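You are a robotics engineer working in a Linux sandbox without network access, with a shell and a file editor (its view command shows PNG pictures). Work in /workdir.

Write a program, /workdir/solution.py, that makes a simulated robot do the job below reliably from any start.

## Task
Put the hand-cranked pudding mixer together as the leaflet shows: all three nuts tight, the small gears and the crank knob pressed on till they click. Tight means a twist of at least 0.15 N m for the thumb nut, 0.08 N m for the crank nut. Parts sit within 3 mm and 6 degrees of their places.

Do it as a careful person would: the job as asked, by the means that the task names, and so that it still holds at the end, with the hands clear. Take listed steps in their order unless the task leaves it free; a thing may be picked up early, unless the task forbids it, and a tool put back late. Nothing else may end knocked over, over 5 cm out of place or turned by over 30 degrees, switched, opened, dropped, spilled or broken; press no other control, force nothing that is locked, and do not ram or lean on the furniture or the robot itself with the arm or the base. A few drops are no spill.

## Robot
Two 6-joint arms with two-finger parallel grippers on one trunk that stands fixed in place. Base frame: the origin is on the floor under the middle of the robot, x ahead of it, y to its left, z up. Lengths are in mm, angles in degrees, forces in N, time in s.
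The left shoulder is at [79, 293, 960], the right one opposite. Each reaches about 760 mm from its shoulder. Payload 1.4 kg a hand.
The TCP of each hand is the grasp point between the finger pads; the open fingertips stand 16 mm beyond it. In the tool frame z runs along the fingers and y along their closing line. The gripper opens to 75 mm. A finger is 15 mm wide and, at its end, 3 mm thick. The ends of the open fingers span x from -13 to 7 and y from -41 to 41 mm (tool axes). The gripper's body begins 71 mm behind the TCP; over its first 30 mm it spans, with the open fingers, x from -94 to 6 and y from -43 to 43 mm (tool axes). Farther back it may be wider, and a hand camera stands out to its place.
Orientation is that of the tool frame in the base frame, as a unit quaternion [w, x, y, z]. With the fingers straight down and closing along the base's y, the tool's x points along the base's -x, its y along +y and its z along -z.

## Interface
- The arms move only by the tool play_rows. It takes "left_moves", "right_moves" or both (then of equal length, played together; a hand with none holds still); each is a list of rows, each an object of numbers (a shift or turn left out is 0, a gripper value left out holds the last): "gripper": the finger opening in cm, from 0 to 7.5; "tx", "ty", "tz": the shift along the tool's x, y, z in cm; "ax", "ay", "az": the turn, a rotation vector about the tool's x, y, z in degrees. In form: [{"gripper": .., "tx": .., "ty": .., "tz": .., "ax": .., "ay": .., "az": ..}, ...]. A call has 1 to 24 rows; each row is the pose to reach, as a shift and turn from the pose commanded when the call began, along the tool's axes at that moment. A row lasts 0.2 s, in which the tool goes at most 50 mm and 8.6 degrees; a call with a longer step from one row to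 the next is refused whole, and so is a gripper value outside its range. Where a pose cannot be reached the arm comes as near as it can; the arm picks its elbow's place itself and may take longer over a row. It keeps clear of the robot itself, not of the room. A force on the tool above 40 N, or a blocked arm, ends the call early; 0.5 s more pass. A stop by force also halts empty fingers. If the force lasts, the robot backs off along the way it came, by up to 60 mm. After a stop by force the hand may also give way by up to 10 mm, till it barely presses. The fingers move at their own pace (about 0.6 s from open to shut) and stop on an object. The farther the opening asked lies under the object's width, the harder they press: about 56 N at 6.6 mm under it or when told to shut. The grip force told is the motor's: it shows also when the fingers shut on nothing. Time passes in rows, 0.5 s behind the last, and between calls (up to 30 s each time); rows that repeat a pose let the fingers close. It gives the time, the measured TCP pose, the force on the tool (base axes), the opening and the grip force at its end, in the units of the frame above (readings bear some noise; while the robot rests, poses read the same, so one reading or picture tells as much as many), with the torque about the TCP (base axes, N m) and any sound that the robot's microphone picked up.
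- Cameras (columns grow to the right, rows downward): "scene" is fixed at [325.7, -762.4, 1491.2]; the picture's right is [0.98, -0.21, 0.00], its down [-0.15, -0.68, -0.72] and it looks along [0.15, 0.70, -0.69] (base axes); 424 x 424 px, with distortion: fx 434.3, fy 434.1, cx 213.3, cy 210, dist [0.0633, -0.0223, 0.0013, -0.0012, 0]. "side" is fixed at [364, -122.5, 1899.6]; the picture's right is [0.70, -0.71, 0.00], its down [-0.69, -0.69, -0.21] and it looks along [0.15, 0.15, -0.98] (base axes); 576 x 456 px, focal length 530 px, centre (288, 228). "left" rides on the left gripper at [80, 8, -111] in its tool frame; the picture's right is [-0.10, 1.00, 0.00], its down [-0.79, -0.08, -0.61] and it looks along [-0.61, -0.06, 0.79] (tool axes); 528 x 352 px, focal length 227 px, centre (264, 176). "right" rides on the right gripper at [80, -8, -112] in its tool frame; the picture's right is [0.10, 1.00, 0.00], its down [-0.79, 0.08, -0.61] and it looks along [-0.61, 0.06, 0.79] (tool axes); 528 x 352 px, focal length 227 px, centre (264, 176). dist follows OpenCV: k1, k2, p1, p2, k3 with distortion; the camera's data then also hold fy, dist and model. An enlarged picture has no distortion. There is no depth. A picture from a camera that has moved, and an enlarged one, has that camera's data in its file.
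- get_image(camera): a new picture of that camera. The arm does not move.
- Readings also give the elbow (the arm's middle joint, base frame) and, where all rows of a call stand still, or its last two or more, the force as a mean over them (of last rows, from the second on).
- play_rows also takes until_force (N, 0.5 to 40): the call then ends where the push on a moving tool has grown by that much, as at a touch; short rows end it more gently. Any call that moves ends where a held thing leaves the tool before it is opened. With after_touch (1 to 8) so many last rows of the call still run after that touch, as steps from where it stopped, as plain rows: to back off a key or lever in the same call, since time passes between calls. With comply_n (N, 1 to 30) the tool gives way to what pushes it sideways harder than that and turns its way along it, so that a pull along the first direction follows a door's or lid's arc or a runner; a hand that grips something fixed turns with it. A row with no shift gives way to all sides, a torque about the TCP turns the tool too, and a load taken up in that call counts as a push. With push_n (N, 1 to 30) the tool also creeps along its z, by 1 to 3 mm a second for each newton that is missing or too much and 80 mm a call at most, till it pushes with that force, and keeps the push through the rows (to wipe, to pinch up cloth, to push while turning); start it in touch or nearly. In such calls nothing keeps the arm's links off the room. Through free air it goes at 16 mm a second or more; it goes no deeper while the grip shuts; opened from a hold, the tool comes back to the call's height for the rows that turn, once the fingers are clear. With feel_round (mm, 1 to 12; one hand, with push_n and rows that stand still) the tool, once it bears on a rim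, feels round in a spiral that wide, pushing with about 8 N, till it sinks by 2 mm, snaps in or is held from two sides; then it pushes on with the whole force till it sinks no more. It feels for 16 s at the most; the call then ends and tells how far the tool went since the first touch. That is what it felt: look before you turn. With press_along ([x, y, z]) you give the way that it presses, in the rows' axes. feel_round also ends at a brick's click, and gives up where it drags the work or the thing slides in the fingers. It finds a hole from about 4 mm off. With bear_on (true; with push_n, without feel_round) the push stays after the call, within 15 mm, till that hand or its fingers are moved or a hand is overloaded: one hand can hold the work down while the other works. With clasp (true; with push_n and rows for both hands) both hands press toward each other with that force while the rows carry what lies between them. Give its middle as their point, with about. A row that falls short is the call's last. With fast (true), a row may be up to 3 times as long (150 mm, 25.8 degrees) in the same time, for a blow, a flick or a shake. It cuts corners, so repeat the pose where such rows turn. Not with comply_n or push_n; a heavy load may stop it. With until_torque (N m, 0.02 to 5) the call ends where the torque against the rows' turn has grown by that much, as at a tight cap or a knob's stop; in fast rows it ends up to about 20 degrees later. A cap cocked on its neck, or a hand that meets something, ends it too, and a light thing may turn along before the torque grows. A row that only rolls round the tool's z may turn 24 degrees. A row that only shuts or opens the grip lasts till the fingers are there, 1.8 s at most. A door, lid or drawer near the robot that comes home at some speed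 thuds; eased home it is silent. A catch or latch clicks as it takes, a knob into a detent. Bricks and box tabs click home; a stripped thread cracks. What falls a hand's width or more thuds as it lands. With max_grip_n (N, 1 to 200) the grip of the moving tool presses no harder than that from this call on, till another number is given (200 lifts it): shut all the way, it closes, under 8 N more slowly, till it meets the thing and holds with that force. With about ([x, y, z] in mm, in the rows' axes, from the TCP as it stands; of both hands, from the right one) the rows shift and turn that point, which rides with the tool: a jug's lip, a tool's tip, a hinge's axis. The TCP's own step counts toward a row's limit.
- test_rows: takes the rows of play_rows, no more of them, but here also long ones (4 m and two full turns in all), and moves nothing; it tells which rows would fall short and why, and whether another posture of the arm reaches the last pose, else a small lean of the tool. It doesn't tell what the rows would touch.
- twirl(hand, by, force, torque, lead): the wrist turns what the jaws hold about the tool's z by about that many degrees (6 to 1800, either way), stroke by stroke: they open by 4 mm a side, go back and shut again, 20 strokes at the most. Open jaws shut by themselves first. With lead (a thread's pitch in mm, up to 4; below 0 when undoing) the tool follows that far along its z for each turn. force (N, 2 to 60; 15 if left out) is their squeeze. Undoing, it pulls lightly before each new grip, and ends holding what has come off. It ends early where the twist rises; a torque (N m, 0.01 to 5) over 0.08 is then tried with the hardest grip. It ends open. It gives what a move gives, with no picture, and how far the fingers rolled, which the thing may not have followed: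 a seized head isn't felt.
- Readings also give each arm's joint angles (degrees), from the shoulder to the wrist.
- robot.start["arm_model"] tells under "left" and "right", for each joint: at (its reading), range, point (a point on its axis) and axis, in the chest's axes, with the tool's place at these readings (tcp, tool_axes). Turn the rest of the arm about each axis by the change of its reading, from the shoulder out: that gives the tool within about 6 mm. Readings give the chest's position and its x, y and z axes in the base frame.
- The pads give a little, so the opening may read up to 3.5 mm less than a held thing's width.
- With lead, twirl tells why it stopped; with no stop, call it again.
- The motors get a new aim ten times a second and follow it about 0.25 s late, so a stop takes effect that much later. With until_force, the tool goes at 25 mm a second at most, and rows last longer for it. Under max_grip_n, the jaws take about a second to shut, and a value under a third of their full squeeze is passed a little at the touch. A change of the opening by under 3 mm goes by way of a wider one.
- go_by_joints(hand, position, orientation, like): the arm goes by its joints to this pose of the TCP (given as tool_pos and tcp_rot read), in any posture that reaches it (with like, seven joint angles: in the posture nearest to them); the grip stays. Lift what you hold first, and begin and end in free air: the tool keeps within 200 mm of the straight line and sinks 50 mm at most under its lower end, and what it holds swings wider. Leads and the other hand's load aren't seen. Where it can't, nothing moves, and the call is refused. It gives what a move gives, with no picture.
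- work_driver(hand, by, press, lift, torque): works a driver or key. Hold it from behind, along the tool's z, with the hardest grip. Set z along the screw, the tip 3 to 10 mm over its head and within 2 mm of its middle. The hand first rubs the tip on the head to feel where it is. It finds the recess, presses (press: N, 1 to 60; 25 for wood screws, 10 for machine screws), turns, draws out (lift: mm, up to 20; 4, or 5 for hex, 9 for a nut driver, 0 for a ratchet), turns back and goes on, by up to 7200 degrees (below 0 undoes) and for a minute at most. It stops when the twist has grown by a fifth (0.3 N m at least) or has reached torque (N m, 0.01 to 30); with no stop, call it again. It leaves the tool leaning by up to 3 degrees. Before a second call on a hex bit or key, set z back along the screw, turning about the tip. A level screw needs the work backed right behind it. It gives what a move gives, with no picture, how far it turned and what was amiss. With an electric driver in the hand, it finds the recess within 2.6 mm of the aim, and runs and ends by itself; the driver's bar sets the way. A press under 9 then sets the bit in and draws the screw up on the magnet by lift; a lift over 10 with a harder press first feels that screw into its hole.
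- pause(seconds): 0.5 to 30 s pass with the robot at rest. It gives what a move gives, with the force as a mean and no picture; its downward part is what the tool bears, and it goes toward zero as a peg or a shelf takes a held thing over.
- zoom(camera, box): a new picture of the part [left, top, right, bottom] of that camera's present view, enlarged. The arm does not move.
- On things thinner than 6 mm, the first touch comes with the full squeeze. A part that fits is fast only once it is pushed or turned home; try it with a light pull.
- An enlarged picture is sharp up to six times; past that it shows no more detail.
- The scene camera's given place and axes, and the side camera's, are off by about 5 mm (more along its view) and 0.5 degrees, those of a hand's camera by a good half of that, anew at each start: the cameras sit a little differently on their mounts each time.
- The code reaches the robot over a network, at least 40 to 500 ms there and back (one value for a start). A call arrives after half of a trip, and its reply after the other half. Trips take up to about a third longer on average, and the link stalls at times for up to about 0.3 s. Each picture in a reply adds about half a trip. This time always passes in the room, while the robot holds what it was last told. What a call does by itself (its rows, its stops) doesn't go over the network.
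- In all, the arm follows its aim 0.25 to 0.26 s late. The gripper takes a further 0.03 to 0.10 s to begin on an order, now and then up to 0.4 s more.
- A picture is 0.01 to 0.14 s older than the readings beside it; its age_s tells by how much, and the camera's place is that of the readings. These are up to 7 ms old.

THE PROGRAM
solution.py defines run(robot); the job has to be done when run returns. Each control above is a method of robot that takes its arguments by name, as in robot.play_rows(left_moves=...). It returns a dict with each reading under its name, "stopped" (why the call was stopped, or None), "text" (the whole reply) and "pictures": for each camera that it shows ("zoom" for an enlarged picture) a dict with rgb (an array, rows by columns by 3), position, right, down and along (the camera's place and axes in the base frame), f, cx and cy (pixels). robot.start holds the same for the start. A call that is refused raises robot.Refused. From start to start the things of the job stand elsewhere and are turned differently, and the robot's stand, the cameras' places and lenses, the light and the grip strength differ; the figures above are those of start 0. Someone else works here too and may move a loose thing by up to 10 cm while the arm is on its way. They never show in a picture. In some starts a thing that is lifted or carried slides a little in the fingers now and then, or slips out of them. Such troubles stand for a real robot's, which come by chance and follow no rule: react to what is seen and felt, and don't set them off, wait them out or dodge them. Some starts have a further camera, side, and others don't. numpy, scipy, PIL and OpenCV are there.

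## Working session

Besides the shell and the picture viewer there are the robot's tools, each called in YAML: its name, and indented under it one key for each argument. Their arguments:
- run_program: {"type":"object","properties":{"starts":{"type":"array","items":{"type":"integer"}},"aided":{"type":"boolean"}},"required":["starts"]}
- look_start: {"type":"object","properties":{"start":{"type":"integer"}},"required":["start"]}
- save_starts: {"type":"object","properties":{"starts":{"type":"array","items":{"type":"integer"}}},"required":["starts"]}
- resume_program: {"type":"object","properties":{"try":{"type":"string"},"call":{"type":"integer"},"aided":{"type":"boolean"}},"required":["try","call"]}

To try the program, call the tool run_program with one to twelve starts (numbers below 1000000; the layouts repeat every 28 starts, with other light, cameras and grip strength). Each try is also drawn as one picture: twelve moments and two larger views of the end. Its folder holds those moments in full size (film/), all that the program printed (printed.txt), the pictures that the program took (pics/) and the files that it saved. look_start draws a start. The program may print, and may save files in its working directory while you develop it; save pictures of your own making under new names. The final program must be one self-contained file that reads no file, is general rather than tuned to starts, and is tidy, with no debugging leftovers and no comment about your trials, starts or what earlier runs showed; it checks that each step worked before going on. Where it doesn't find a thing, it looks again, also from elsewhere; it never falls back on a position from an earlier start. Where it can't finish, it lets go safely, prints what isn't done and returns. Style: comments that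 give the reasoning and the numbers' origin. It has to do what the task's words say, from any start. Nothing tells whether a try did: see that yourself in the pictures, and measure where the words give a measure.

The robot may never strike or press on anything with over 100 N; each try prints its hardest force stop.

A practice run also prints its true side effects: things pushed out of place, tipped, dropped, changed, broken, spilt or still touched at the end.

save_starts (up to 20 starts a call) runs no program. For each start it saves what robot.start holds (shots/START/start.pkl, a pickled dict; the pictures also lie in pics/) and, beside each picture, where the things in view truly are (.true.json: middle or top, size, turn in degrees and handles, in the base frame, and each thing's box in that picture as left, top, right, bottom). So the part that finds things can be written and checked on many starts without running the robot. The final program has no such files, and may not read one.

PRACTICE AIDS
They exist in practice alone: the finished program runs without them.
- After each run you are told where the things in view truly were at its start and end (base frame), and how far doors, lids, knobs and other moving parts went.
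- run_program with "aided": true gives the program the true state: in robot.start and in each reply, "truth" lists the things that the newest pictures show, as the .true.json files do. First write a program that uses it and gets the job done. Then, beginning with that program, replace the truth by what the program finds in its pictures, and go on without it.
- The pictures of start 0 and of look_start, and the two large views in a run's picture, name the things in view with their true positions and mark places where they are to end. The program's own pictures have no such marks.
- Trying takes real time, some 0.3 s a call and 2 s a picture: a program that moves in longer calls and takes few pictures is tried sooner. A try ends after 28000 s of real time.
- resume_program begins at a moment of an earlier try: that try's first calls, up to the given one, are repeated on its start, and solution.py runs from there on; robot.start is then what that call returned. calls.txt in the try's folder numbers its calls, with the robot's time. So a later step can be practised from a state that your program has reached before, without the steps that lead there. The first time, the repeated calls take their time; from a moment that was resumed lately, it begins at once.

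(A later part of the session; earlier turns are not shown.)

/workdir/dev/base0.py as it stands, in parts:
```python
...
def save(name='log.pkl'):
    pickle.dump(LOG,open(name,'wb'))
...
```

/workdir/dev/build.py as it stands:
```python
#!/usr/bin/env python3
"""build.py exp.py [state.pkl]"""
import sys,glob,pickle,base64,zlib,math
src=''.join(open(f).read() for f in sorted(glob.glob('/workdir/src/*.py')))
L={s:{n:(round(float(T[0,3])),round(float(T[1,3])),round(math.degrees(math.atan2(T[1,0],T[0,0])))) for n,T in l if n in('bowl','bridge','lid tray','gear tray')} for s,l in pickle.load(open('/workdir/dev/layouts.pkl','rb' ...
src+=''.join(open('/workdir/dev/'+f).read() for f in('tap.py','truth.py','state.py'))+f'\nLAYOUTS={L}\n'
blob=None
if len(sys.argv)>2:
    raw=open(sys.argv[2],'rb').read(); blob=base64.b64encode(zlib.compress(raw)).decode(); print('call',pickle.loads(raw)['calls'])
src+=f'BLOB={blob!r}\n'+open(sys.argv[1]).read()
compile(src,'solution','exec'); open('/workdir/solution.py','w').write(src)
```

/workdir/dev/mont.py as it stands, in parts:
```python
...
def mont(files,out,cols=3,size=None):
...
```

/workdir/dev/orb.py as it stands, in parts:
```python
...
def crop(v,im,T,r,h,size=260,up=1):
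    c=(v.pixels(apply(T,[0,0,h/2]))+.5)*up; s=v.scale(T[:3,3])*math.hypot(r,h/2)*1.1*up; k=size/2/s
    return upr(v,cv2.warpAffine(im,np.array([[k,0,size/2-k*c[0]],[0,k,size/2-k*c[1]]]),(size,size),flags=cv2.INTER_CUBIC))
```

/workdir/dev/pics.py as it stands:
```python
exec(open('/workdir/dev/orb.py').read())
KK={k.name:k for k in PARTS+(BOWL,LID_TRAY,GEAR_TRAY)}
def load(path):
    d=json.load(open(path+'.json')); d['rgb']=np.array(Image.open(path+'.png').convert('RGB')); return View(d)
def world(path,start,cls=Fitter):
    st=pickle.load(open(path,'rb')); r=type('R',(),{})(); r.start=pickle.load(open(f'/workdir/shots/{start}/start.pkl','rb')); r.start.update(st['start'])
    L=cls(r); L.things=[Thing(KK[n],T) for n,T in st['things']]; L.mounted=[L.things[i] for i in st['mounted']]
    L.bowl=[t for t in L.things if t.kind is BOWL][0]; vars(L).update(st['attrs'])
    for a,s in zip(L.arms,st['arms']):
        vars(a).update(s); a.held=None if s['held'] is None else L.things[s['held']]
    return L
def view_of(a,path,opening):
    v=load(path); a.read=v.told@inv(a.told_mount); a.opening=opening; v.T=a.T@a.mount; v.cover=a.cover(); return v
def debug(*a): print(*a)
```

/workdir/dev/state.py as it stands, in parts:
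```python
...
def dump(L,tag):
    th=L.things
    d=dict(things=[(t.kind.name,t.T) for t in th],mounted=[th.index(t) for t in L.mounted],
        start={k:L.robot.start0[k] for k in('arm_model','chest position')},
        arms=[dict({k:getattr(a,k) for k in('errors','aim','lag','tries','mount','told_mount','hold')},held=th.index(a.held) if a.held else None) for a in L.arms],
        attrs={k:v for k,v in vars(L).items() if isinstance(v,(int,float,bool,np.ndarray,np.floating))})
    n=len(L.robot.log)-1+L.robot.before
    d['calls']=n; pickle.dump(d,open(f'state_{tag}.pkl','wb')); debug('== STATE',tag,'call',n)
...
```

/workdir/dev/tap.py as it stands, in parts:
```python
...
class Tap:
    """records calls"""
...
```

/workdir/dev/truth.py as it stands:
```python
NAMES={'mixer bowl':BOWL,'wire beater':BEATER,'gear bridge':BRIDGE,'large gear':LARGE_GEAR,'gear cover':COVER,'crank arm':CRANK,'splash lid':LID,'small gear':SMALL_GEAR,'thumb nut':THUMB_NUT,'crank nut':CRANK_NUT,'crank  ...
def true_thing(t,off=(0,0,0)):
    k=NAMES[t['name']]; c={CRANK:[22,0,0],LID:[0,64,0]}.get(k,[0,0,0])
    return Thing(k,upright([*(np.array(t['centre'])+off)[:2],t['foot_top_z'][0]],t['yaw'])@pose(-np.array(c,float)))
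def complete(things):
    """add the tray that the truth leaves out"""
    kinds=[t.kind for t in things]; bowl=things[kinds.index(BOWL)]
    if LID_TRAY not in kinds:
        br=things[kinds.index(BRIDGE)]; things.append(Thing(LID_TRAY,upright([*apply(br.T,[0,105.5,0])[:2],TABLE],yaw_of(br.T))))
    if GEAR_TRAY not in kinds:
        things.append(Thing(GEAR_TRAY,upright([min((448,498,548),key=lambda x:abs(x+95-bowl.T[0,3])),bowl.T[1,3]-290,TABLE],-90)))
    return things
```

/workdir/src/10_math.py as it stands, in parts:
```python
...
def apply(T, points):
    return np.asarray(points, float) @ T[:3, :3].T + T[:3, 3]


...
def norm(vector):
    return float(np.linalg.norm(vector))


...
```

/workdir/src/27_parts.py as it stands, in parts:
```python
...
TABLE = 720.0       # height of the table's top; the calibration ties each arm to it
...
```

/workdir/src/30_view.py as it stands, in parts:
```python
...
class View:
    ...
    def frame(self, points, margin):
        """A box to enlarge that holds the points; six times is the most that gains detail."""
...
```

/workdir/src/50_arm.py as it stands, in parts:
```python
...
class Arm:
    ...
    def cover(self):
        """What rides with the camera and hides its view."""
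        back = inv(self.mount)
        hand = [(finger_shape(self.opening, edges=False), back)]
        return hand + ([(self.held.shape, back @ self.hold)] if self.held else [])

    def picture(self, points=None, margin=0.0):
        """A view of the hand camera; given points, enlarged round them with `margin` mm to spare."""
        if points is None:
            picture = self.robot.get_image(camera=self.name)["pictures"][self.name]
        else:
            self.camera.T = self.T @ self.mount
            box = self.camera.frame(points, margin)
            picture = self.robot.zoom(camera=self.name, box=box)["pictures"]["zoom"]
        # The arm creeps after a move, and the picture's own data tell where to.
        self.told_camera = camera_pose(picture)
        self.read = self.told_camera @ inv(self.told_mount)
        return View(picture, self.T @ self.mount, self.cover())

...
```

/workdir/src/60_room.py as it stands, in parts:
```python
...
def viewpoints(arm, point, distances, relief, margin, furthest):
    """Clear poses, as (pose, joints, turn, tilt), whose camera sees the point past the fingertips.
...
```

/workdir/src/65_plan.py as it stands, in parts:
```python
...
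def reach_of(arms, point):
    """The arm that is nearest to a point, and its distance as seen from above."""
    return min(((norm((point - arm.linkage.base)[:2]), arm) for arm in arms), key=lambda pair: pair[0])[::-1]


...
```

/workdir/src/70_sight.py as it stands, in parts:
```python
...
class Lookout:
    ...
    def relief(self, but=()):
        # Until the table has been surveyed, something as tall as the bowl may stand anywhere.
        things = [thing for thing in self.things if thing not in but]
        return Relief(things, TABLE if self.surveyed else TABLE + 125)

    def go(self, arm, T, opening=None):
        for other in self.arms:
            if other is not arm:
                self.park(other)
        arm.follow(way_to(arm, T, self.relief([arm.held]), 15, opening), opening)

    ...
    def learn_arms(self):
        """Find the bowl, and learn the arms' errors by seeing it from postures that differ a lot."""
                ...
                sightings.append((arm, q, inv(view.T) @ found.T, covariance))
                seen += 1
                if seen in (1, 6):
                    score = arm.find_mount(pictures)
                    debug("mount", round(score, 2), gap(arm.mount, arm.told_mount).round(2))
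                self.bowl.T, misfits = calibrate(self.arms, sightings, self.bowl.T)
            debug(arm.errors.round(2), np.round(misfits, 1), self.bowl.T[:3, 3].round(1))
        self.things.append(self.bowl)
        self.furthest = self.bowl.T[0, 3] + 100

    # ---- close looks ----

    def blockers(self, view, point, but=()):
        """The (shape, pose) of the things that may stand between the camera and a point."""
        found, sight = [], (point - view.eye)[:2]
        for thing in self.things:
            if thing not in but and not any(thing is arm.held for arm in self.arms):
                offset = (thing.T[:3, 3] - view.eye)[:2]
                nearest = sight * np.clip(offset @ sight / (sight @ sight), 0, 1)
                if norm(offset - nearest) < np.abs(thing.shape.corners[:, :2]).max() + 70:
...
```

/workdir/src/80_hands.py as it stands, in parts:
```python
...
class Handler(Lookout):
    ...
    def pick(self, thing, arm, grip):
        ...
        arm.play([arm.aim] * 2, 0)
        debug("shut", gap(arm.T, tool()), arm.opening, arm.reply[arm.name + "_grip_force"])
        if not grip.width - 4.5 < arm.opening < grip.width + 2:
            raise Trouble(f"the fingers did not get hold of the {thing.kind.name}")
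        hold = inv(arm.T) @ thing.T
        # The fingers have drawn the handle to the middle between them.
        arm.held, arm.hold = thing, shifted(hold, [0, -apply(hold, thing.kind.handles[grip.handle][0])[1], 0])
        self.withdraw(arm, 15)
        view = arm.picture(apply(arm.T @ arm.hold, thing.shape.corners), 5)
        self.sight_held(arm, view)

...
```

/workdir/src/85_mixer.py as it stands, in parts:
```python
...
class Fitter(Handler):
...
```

```bash
cd /workdir; d=$(ls -d runs/* | tail -1); echo $d; cut -c1-180 $d/debug.txt | grep -v "^held\|^align\|^mixer 0.[5-9]\|^down" | head -150
```

```text
runs/032_start2
look crank nut 0.83 [-0.25  0.19  0.2  -0.13 -0.04 10.3 ]
== STATE cnut_on call 757
WIND left 10 76.2986371829212 -143.7013628170788
look crank nut 0.9 [-0.04 -0.75  0.7  -0.09 -0.33  0.04]
  stroke 0 219 None 23.2 [-0.05, 0.01, 0.01]
look crank nut 0.9 [-0.22 -0.63  0.59  0.45  0.09  2.74]
  height 6.9 7.5 ([0.0, -1.0, 6.5], 23, 'tilt', 0, 'yaw', -80.0, 'bowl', -103.0, 0)
  stroke 1 219 None 23.0 [-0.01, -0.04, 0.0]
look crank nut 0.89 [-0.58 -1.02  0.9   0.26  0.06  0.13]
  height 6.2 7.1 ([0.0, -1.0, 5.5], 163, 'tilt', 0, 'yaw', 60.0, 'bowl', -103.0, 0)
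  stroke 2 219 None 22.6 [-0.11, -0.09, 0.0]
look crank nut 0.9 [-0.49 -0.74  0.88  0.25  0.25  2.  ]
  height 5.4 6.3 ([0.0, -1.0, 5.5], -55, 'tilt', 0, 'yaw', -158.0, 'bowl', -103.0, 0)
  stroke 3 219 None 22.7 [-0.05, -0.04, 0.02]
look crank nut 0.91 [ -0.23  -0.76   1.05   0.17   0.01 -10.94]
  height 4.6 5.7 ([0.0, -1.0, 4.5], 94, 'tilt', 0, 'yaw', -9.0, 'bowl', -103.0, 0)
  stroke 4 220 None 22.7 [-0.1, -0.1, 0.09]
look crank nut 0.91 [ -0.13  -0.65   0.99   0.22   0.24 -10.16]
  height 3.9 4.9 ([0.0, -1.0, 4.5], -116, 'tilt', 0, 'yaw', 141.0, 'bowl', -103.0, 0)
  stroke 5 219 None 22.7 [-0.06, -0.04, 0.08]
look crank nut 0.91 [-0.41 -0.81  1.2   0.17 -0.04  9.57]
  height 3.1 4.3 ([0.0, -1.0, 3.5], 34, 'tilt', 0, 'yaw', -69.0, 'bowl', -103.0, 0)
  stroke 6 219 None 22.7 [-0.01, 0.04, 0.02]
look crank nut 0.9 [-0.42 -0.79  1.32  0.26 -0.02 10.48]
  height 2.4 3.7 ([1.0, -1.0, 3.5], -176, 'tilt', 0, 'yaw', 81.0, 'bowl', -103.0, 0)
  stroke 7 219 None 22.8 [-0.07, 0.02, 0.06]
look crank nut 0.91 [-0.54 -0.88  1.17  0.22  0.07  8.  ]
  height 1.6 2.8 ([1.0, -1.0, 2.5], -28, 'tilt', 0, 'yaw', -131.0, 'bowl', -103.0, 0)
  stroke 8 219 None 22.7 [-0.1, -0.05, 0.06]
look crank nut 0.9 [-0.58 -0.97  1.63  0.25  0.33 -7.94]
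  height 0.8 2.5 ([0.0, -1.0, 1.5], 124, 'tilt', 0, 'yaw', 21.0, 'bowl', -103.0, 0)
  stroke 9 219 None 22.7 [-0.14, -0.03, 0.02]
look crank nut 0.89 [-0.34 -0.95  1.72  0.25 -0.01  9.79]
  height 0.1 1.8 ([0.0, -1.0, 1.5], -86, 'tilt', 0, 'yaw', 171.0, 'bowl', -103.0, 0)
   >> 844 play_rows stopped in row 5 (left hand): the torque grew by the amount asked; the commanded pose is now the measured one
  stroke 10 28 stopped in row 5 (left hand): the torque grew by the amount asked; the commanded pose is now the measured one 22.7 [-0.05, -0.03, -0.06]
look crank nut 0.9 [-0.22 -0.87  1.78  0.2   0.1   0.84]
  height 0 1.8 ([0.0, -1.0, 1.5], -105, 'tilt', 0, 'yaw', 152.0, 'bowl', -103.0, 0)
   >> 850 play_rows stopped in row 6 (left hand): the torque grew by the amount asked; the commanded pose is now the measured one
  tighten 8 stopped in row 6 (left hand): the torque grew by the amount asked; the commanded pose is now the measured one 22.4 [-0.01, -0.03, -0.14]
look crank nut 0.9 [-0.07 -0.04  0.18 -0.11  0.32 -7.8 ]
  height 2.0 ([0.0, -1.0, 1.5], -113, 'tilt', 0, 'yaw', 144.0, 'bowl', -103.0, 0)
== STATE cnut call 855
crank 0.6846338322923846 [ 0.28 -0.3   1.04 -0.91 -0.02  0.26] ([0.1, 0.6, 0.0], 0, 'tilt', 2, 'yaw', 77.0, 'bowl', -103.0, 0)
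FETCH crank knob [441. 339. 725.] left 0 0.0
look crank knob 0.74 [-0.24  0.61 -0.31 -0.07  0.03  0.  ]
look crank knob 0.81 [ 0.13 -0.14  0.01  0.04 -0.27  0.  ]
shut [-0.1  -0.02 -0.21 -0.19 -0.   -0.29] 22.1 57.0
== STATE knob_over call 866
  lower 8 [ 0.16 -0.67  8.84 -0.06 -0.24  0.21] [ 1.4 -0.5  0.7]
  at [-0.27 -0.82  9.76 -0.28 -0.35 -0.79] true ([-0.6, -0.2, 9.1], 1, 'tilt', 1, 'yaw', -71.0, 'bowl', -103.0, 0)
   >> 879 play_rows heard: snap
push 4 [ 1.7 -1.2  2. ] [-0.7  -1.13  0.31 -0.51 -0.27 -1.75] ([-0.5, -1.2, 0.1], 1, 'tilt', 1, 'yaw', -71.0, 'bowl', -103.0, 0)
look crank knob 0.81 [-0.62 -0.75 -0.05 -1.43  0.35  0.  ]
END knob [-0.62 -0.75 -0.05 -1.43  0.35  0.  ] ([-0.3, -0.2, -0.9], 1, 'tilt', 2, 'yaw', -70.0, 'bowl', -103.0, 0)
== STATE knob call 885
FETCH splash lid [406. 469. 724.] left 0 0.6
look splash lid 0.83 [-3.1  -2.14  0.41  0.34 -0.    0.63]
look splash lid 0.74 [ 0.36 -0.61  0.48 -0.02  0.19 -0.09]
shut [ 1.7  -0.27 -1.25  0.05  0.09  0.07] 18.3 56.9
== STATE lid0_over call 896
  lower 13.5 [ 0.55 -0.58 13.45  0.09 -0.13 -0.34] [0.4 0.1 0.4]
  lower -1.5 [-0.52  0.95  0.17 -0.02 -0.1  -0.1 ] [-1.   0.7  2.4]
  at [ 0.72  1.78  0.65 -0.69 -0.39  0.59] true ([1.4, 1.6, 0.5], 0, 'tilt', 1, 'yaw', 77.0, 'bowl', -103.0, 0)
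  lower -4 [-1.1   1.67 -1.29 -0.16 -0.26  0.39] [-3.5  1.   6.1]
  end [ 0.99  1.77 -0.05  0.08 -0.21  0.23] ([1.4, 1.6, -0.5], 0, 'tilt', 0, 'yaw', 77.0, 'bowl', -103.0, 0)
look splash lid 0.84 [ 0.38  0.88 -1.15 -0.08  0.51  0.43]
END lid0 [ 0.38  0.88 -1.15 -0.08  0.51  0.43] ([1.4, 1.6, -0.5], 0, 'tilt', 0, 'yaw', 77.0, 'bowl', -103.0, 0)
== STATE lid0 call 921
FETCH splash lid [504. 477. 724.] left 20 1.8
look splash lid 0.9 [-2.92 -0.75  0.68 -0.07 -0.06  0.43]
look splash lid 0.76 [-0.51  1.29  0.   -0.05 -0.06  0.02]
shut [ 1.11 -0.06  0.39 -0.21  0.03  0.05] 18.1 57.3
== STATE lid1_over call 933
  lower 13.5 [-0.53 -0.71 14.59 -0.23 -0.44 -0.02] [ 0.  -1.3  0. ]
  lower -1.5 [ 0.61  0.18  0.53  0.35 -0.36  0.15] [0.3 0.3 1.2]
  at [ 0.66 -0.06  1.17  0.19 -0.25  0.1 ] true ([-0.6, -0.7, 0.5], 1, 'tilt', 1, 'yaw', -102.0, 'bowl', -103.0, 0)
  lower -4 [ 1.03 -0.26 -0.47  0.27 -0.38  0.15] [ 2.7 -1.4  6.2]
  end [ 0.73 -0.08  0.19  0.28 -0.42  0.19] ([-0.6, -0.7, -0.5], 1, 'tilt', 0, 'yaw', -102.0, 'bowl', -103.0, 0)
look splash lid 0.68 [ 0.73  0.69 -0.76 -0.32 -0.27 -0.93]
END lid1 [ 0.73  0.69 -0.76 -0.32 -0.27 -0.93] ([-0.6, -0.7, -0.5], 1, 'tilt', 0, 'yaw', -102.0, 'bowl', -103.0, 0)
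== STATE lid1 call 958
```

```bash
cd /workdir; ls runs | tail -3; python3 - <<'E'
from PIL import Image
im=Image.open('/workdir/runs/032_start2/film.png'); print(im.size); im.crop((0,600,1280,1000)).save('/tmp/a.png')
E
```

```text
030_start2
031_start2
032_start2
(1280, 1000)
```

View /tmp/a.png

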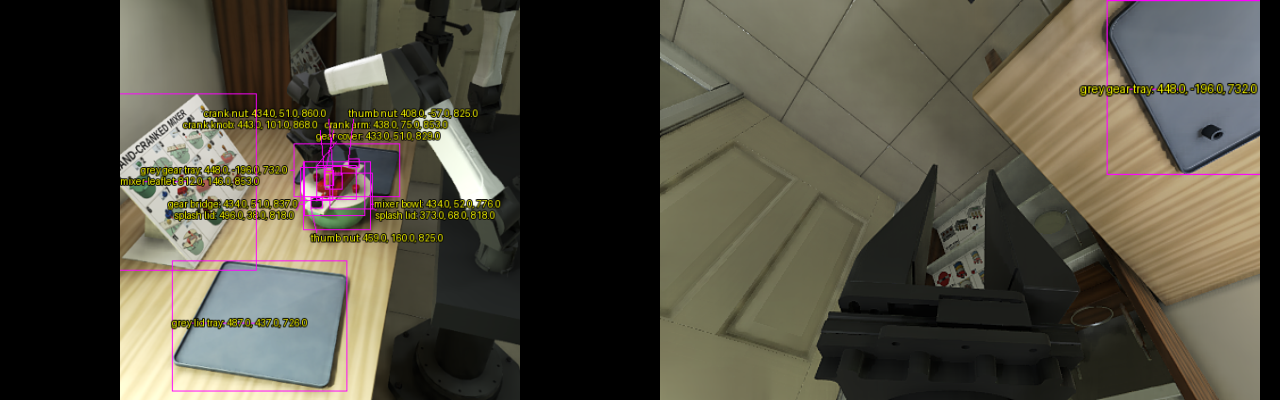

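```bash
cd /workdir; cat > /tmp/t.py <<'E'
exec(open('/workdir/dev/pics.py').read())
out=pickle.load(open('runs/010_start15/out.pkl','rb'))
print(len(out['survey']))
mont([p['rgb'] for a,p in out['survey'][::3]][:20],'/tmp/a.png',4,0.6)
Ls=pickle.load(open('dev/layouts.pkl','rb'))
rel=[]
for s,l in Ls.items():
    b=[T for n,T in l if n=='bowl'][0][:3,3]
    P=np.concatenate([apply(T,KK[n].rim) for n,T in l if KK[n].handles]); Q=np.concatenate([apply(T,KK[n].rim) for n,T in l if 'tray' in n])
    print(s,b[:2].round(),len(l),'parts x',P[:,0].min().round(),P[:,0].max().round(),'relx',(P[:,0].max()-b[0]).round(),'y',(P[:,1].min()-b[1]).round(),(P[:,1].max()-b[1]).round(),'trays',Q[:,0].min().round(),Q[:,0].max().round(),(Q[:,1].min()-b[1]).round(),(Q[:,1].max()-b[1]).round())
E
python3 /tmp/t.py
```

```text
72
0 [646.  94.] 17 parts x 390.0 754.0 relx 108.0 y -519.0 453.0 trays 390.0 710.0 -426.0 472.0
1 [583.  82.] 17 parts x 307.0 717.0 relx 134.0 y -456.0 455.0 trays 348.0 706.0 -420.0 466.0
2 [549.  99.] 17 parts x 267.0 697.0 relx 148.0 y -521.0 468.0 trays 298.0 647.0 -432.0 487.0
3 [560.  86.] 17 parts x 273.0 636.0 relx 76.0 y -453.0 447.0 trays 298.0 611.0 -420.0 459.0
4 [ 455. -184.] 17 parts x 263.0 679.0 relx 224.0 y -579.0 394.0 trays 298.0 614.0 -410.0 403.0
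5 [540. 208.] 16 parts x 284.0 654.0 relx 114.0 y -525.0 429.0 trays 267.0 598.0 -442.0 440.0
6 [606.   5.] 17 parts x 347.0 796.0 relx 190.0 y -542.0 430.0 trays 366.0 698.0 -438.0 443.0
7 [635.  46.] 17 parts x 348.0 695.0 relx 60.0 y -533.0 479.0 trays 374.0 740.0 -430.0 519.0
8 [548.  44.] 17 parts x 255.0 719.0 relx 171.0 y -496.0 423.0 trays 286.0 603.0 -428.0 439.0
9 [548. 144.] 17 parts x 249.0 666.0 relx 118.0 y -490.0 422.0 trays 268.0 598.0 -428.0 442.0
10 [548. 144.] 17 parts x 258.0 675.0 relx 127.0 y -466.0 430.0 trays 298.0 629.0 -430.0 450.0
11 [602.  29.] 17 parts x 367.0 747.0 relx 145.0 y -462.0 478.0 trays 398.0 742.0 -412.0 490.0
12 [641.  50.] 17 parts x 348.0 691.0 relx 50.0 y -538.0 452.0 trays 398.0 726.0 -434.0 453.0
13 [580.   7.] 17 parts x 300.0 654.0 relx 74.0 y -474.0 449.0 trays 348.0 669.0 -440.0 463.0
14 [609. 151.] 17 parts x 329.0 669.0 relx 60.0 y -536.0 420.0 trays 348.0 678.0 -442.0 434.0
15 [553.  47.] 17 parts x 237.0 696.0 relx 143.0 y -472.0 431.0 trays 279.0 598.0 -430.0 443.0
16 [584.  59.] 17 parts x 299.0 689.0 relx 105.0 y -553.0 429.0 trays 348.0 670.0 -438.0 446.0
17 [548.  44.] 17 parts x 269.0 704.0 relx 156.0 y -525.0 466.0 trays 289.0 617.0 -426.0 478.0
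18 [598. 194.] 17 parts x 314.0 728.0 relx 130.0 y -545.0 472.0 trays 331.0 673.0 -426.0 484.0
19 [595. 201.] 17 parts x 302.0 724.0 relx 129.0 y -479.0 423.0 trays 322.0 648.0 -434.0 435.0
```

View /tmp/a.png

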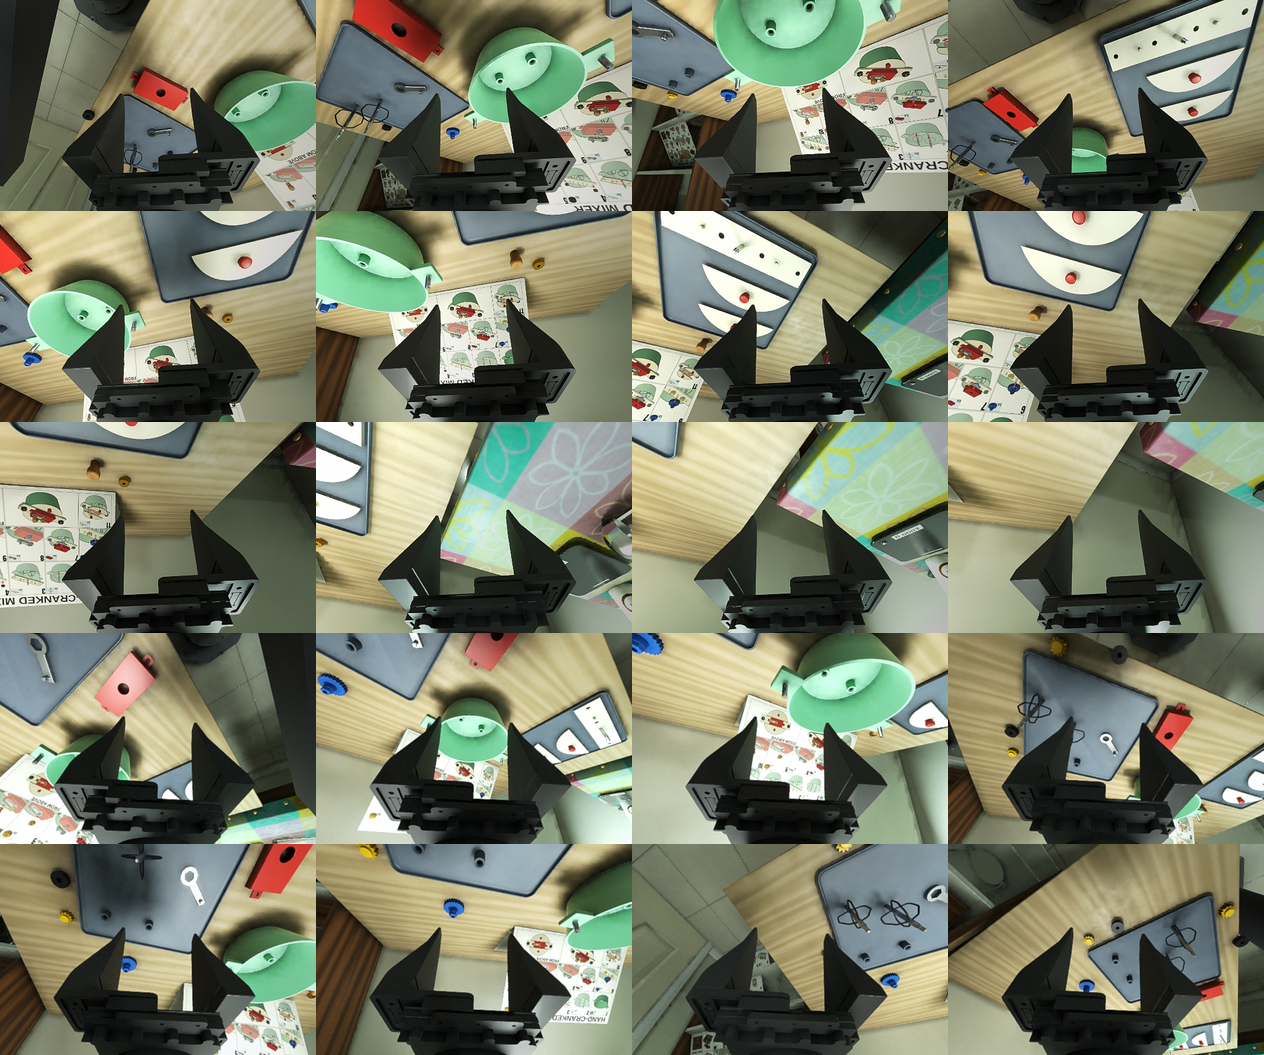

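```bash
cd /workdir; python3 - <<'E'
import re
p='src/50_arm.py'; s=open(p).read()
old=s[s.index('    def picture(self, points=None'):s.index("        # The arm creeps after a move")]
new='''    def close_up(self, points, margin):
        """A view enlarged round the points, with `margin` mm to spare."""
        self.camera.T = self.T @ self.mount
        return self.picture(self.camera.frame(points, margin))

    def overview(self):
        """The two upper quarters of the picture, which the fingers leave free, at twice the size."""
        width, height = (self.camera.size // 2).tolist()
        return [self.picture([left, 0, left + width, height]) for left in (0, width)]

    def picture(self, box=None):
        if box is None:
            picture = self.robot.get_image(camera=self.name)["pictures"][self.name]
        else:
            picture = self.robot.zoom(camera=self.name, box=box)["pictures"]["zoom"]
'''
s=s.replace(old,new); open(p,'w').write(s)
for p in('src/70_sight.py','src/80_hands.py','src/85_mixer.py'):
    s=open(p).read(); s=s.replace('arm.picture(apply(','arm.close_up(apply('); open(p,'w').write(s)
p='src/70_sight.py'; s=open(p).read()
s=s.replace('''    # ---- close looks ----
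''','''    # ---- the table ----

    def scan(self, points, turn=0.0):
        """Views of the table round each of the points, with the hand turned about so from its arm."""
        views = []
        for point in points:
            arm = reach_of(self.arms, point)[0]
            options = viewpoints(arm, point, (300, 360, 430), self.relief(), 15, self.furthest)
            if options:
                T = min(options, key=lambda o: 0.3 * abs(o[2] - turn) + abs(o[3]) + 0.3 * norm((o[0] @ arm.mount)[:3, 3] - point))[0]
                self.go(arm, T)
                views += arm.overview()
        return views

    def table_points(self, more=0.0):
        """Points that cover the table, which ends about 560 mm to either side of the bowl, in a snake."""
        return [np.array([x - more / 2, self.middle + y, TABLE]) for k, y in enumerate((420 - more, 140 - more, more - 140, more - 420))
                for x in (330, 500, 670)[::1 if k % 2 else -1]]

    # ---- close looks ----
''')
s=s.replace("        self.furthest = self.bowl.T[0, 3] + 100\n","        self.furthest, self.middle = self.bowl.T[0, 3] + 100, self.bowl.T[1, 3]\n")
open(p,'w').write(s)
E
cat > dev/collect.py <<'E'
def pack(v): return dict(rgb=v.rgb,f=v.f,cx=v.centre[0]+.5,cy=v.centre[1]+.5,position=v.T[:3,3],right=v.T[:3,0],down=v.T[:3,1],along=v.T[:3,2],back=v.cover[0][1])
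def run(robot):
    robot=Tap(robot); out=dict(truth={})
    try:
        L=Fitter(robot); t0=time.time(); L.learn_arms(); debug(time.time()-t0); dump(L,'cal')
        out['bowl']=L.bowl.T; views=[]
        for p in L.table_points():
            views+=L.scan([p])
            for t in robot.truth: out['truth'][t['name'],tuple(t['centre'][:2])]=t
        out['views']=[pack(v) for v in views]; debug(time.time()-t0,len(views)); dump(L,'scanned')
    finally:
        pickle.dump(out,open('survey.pkl','wb'))
E
python3 dev/build.py dev/collect.py
```

```text
(no output)
```

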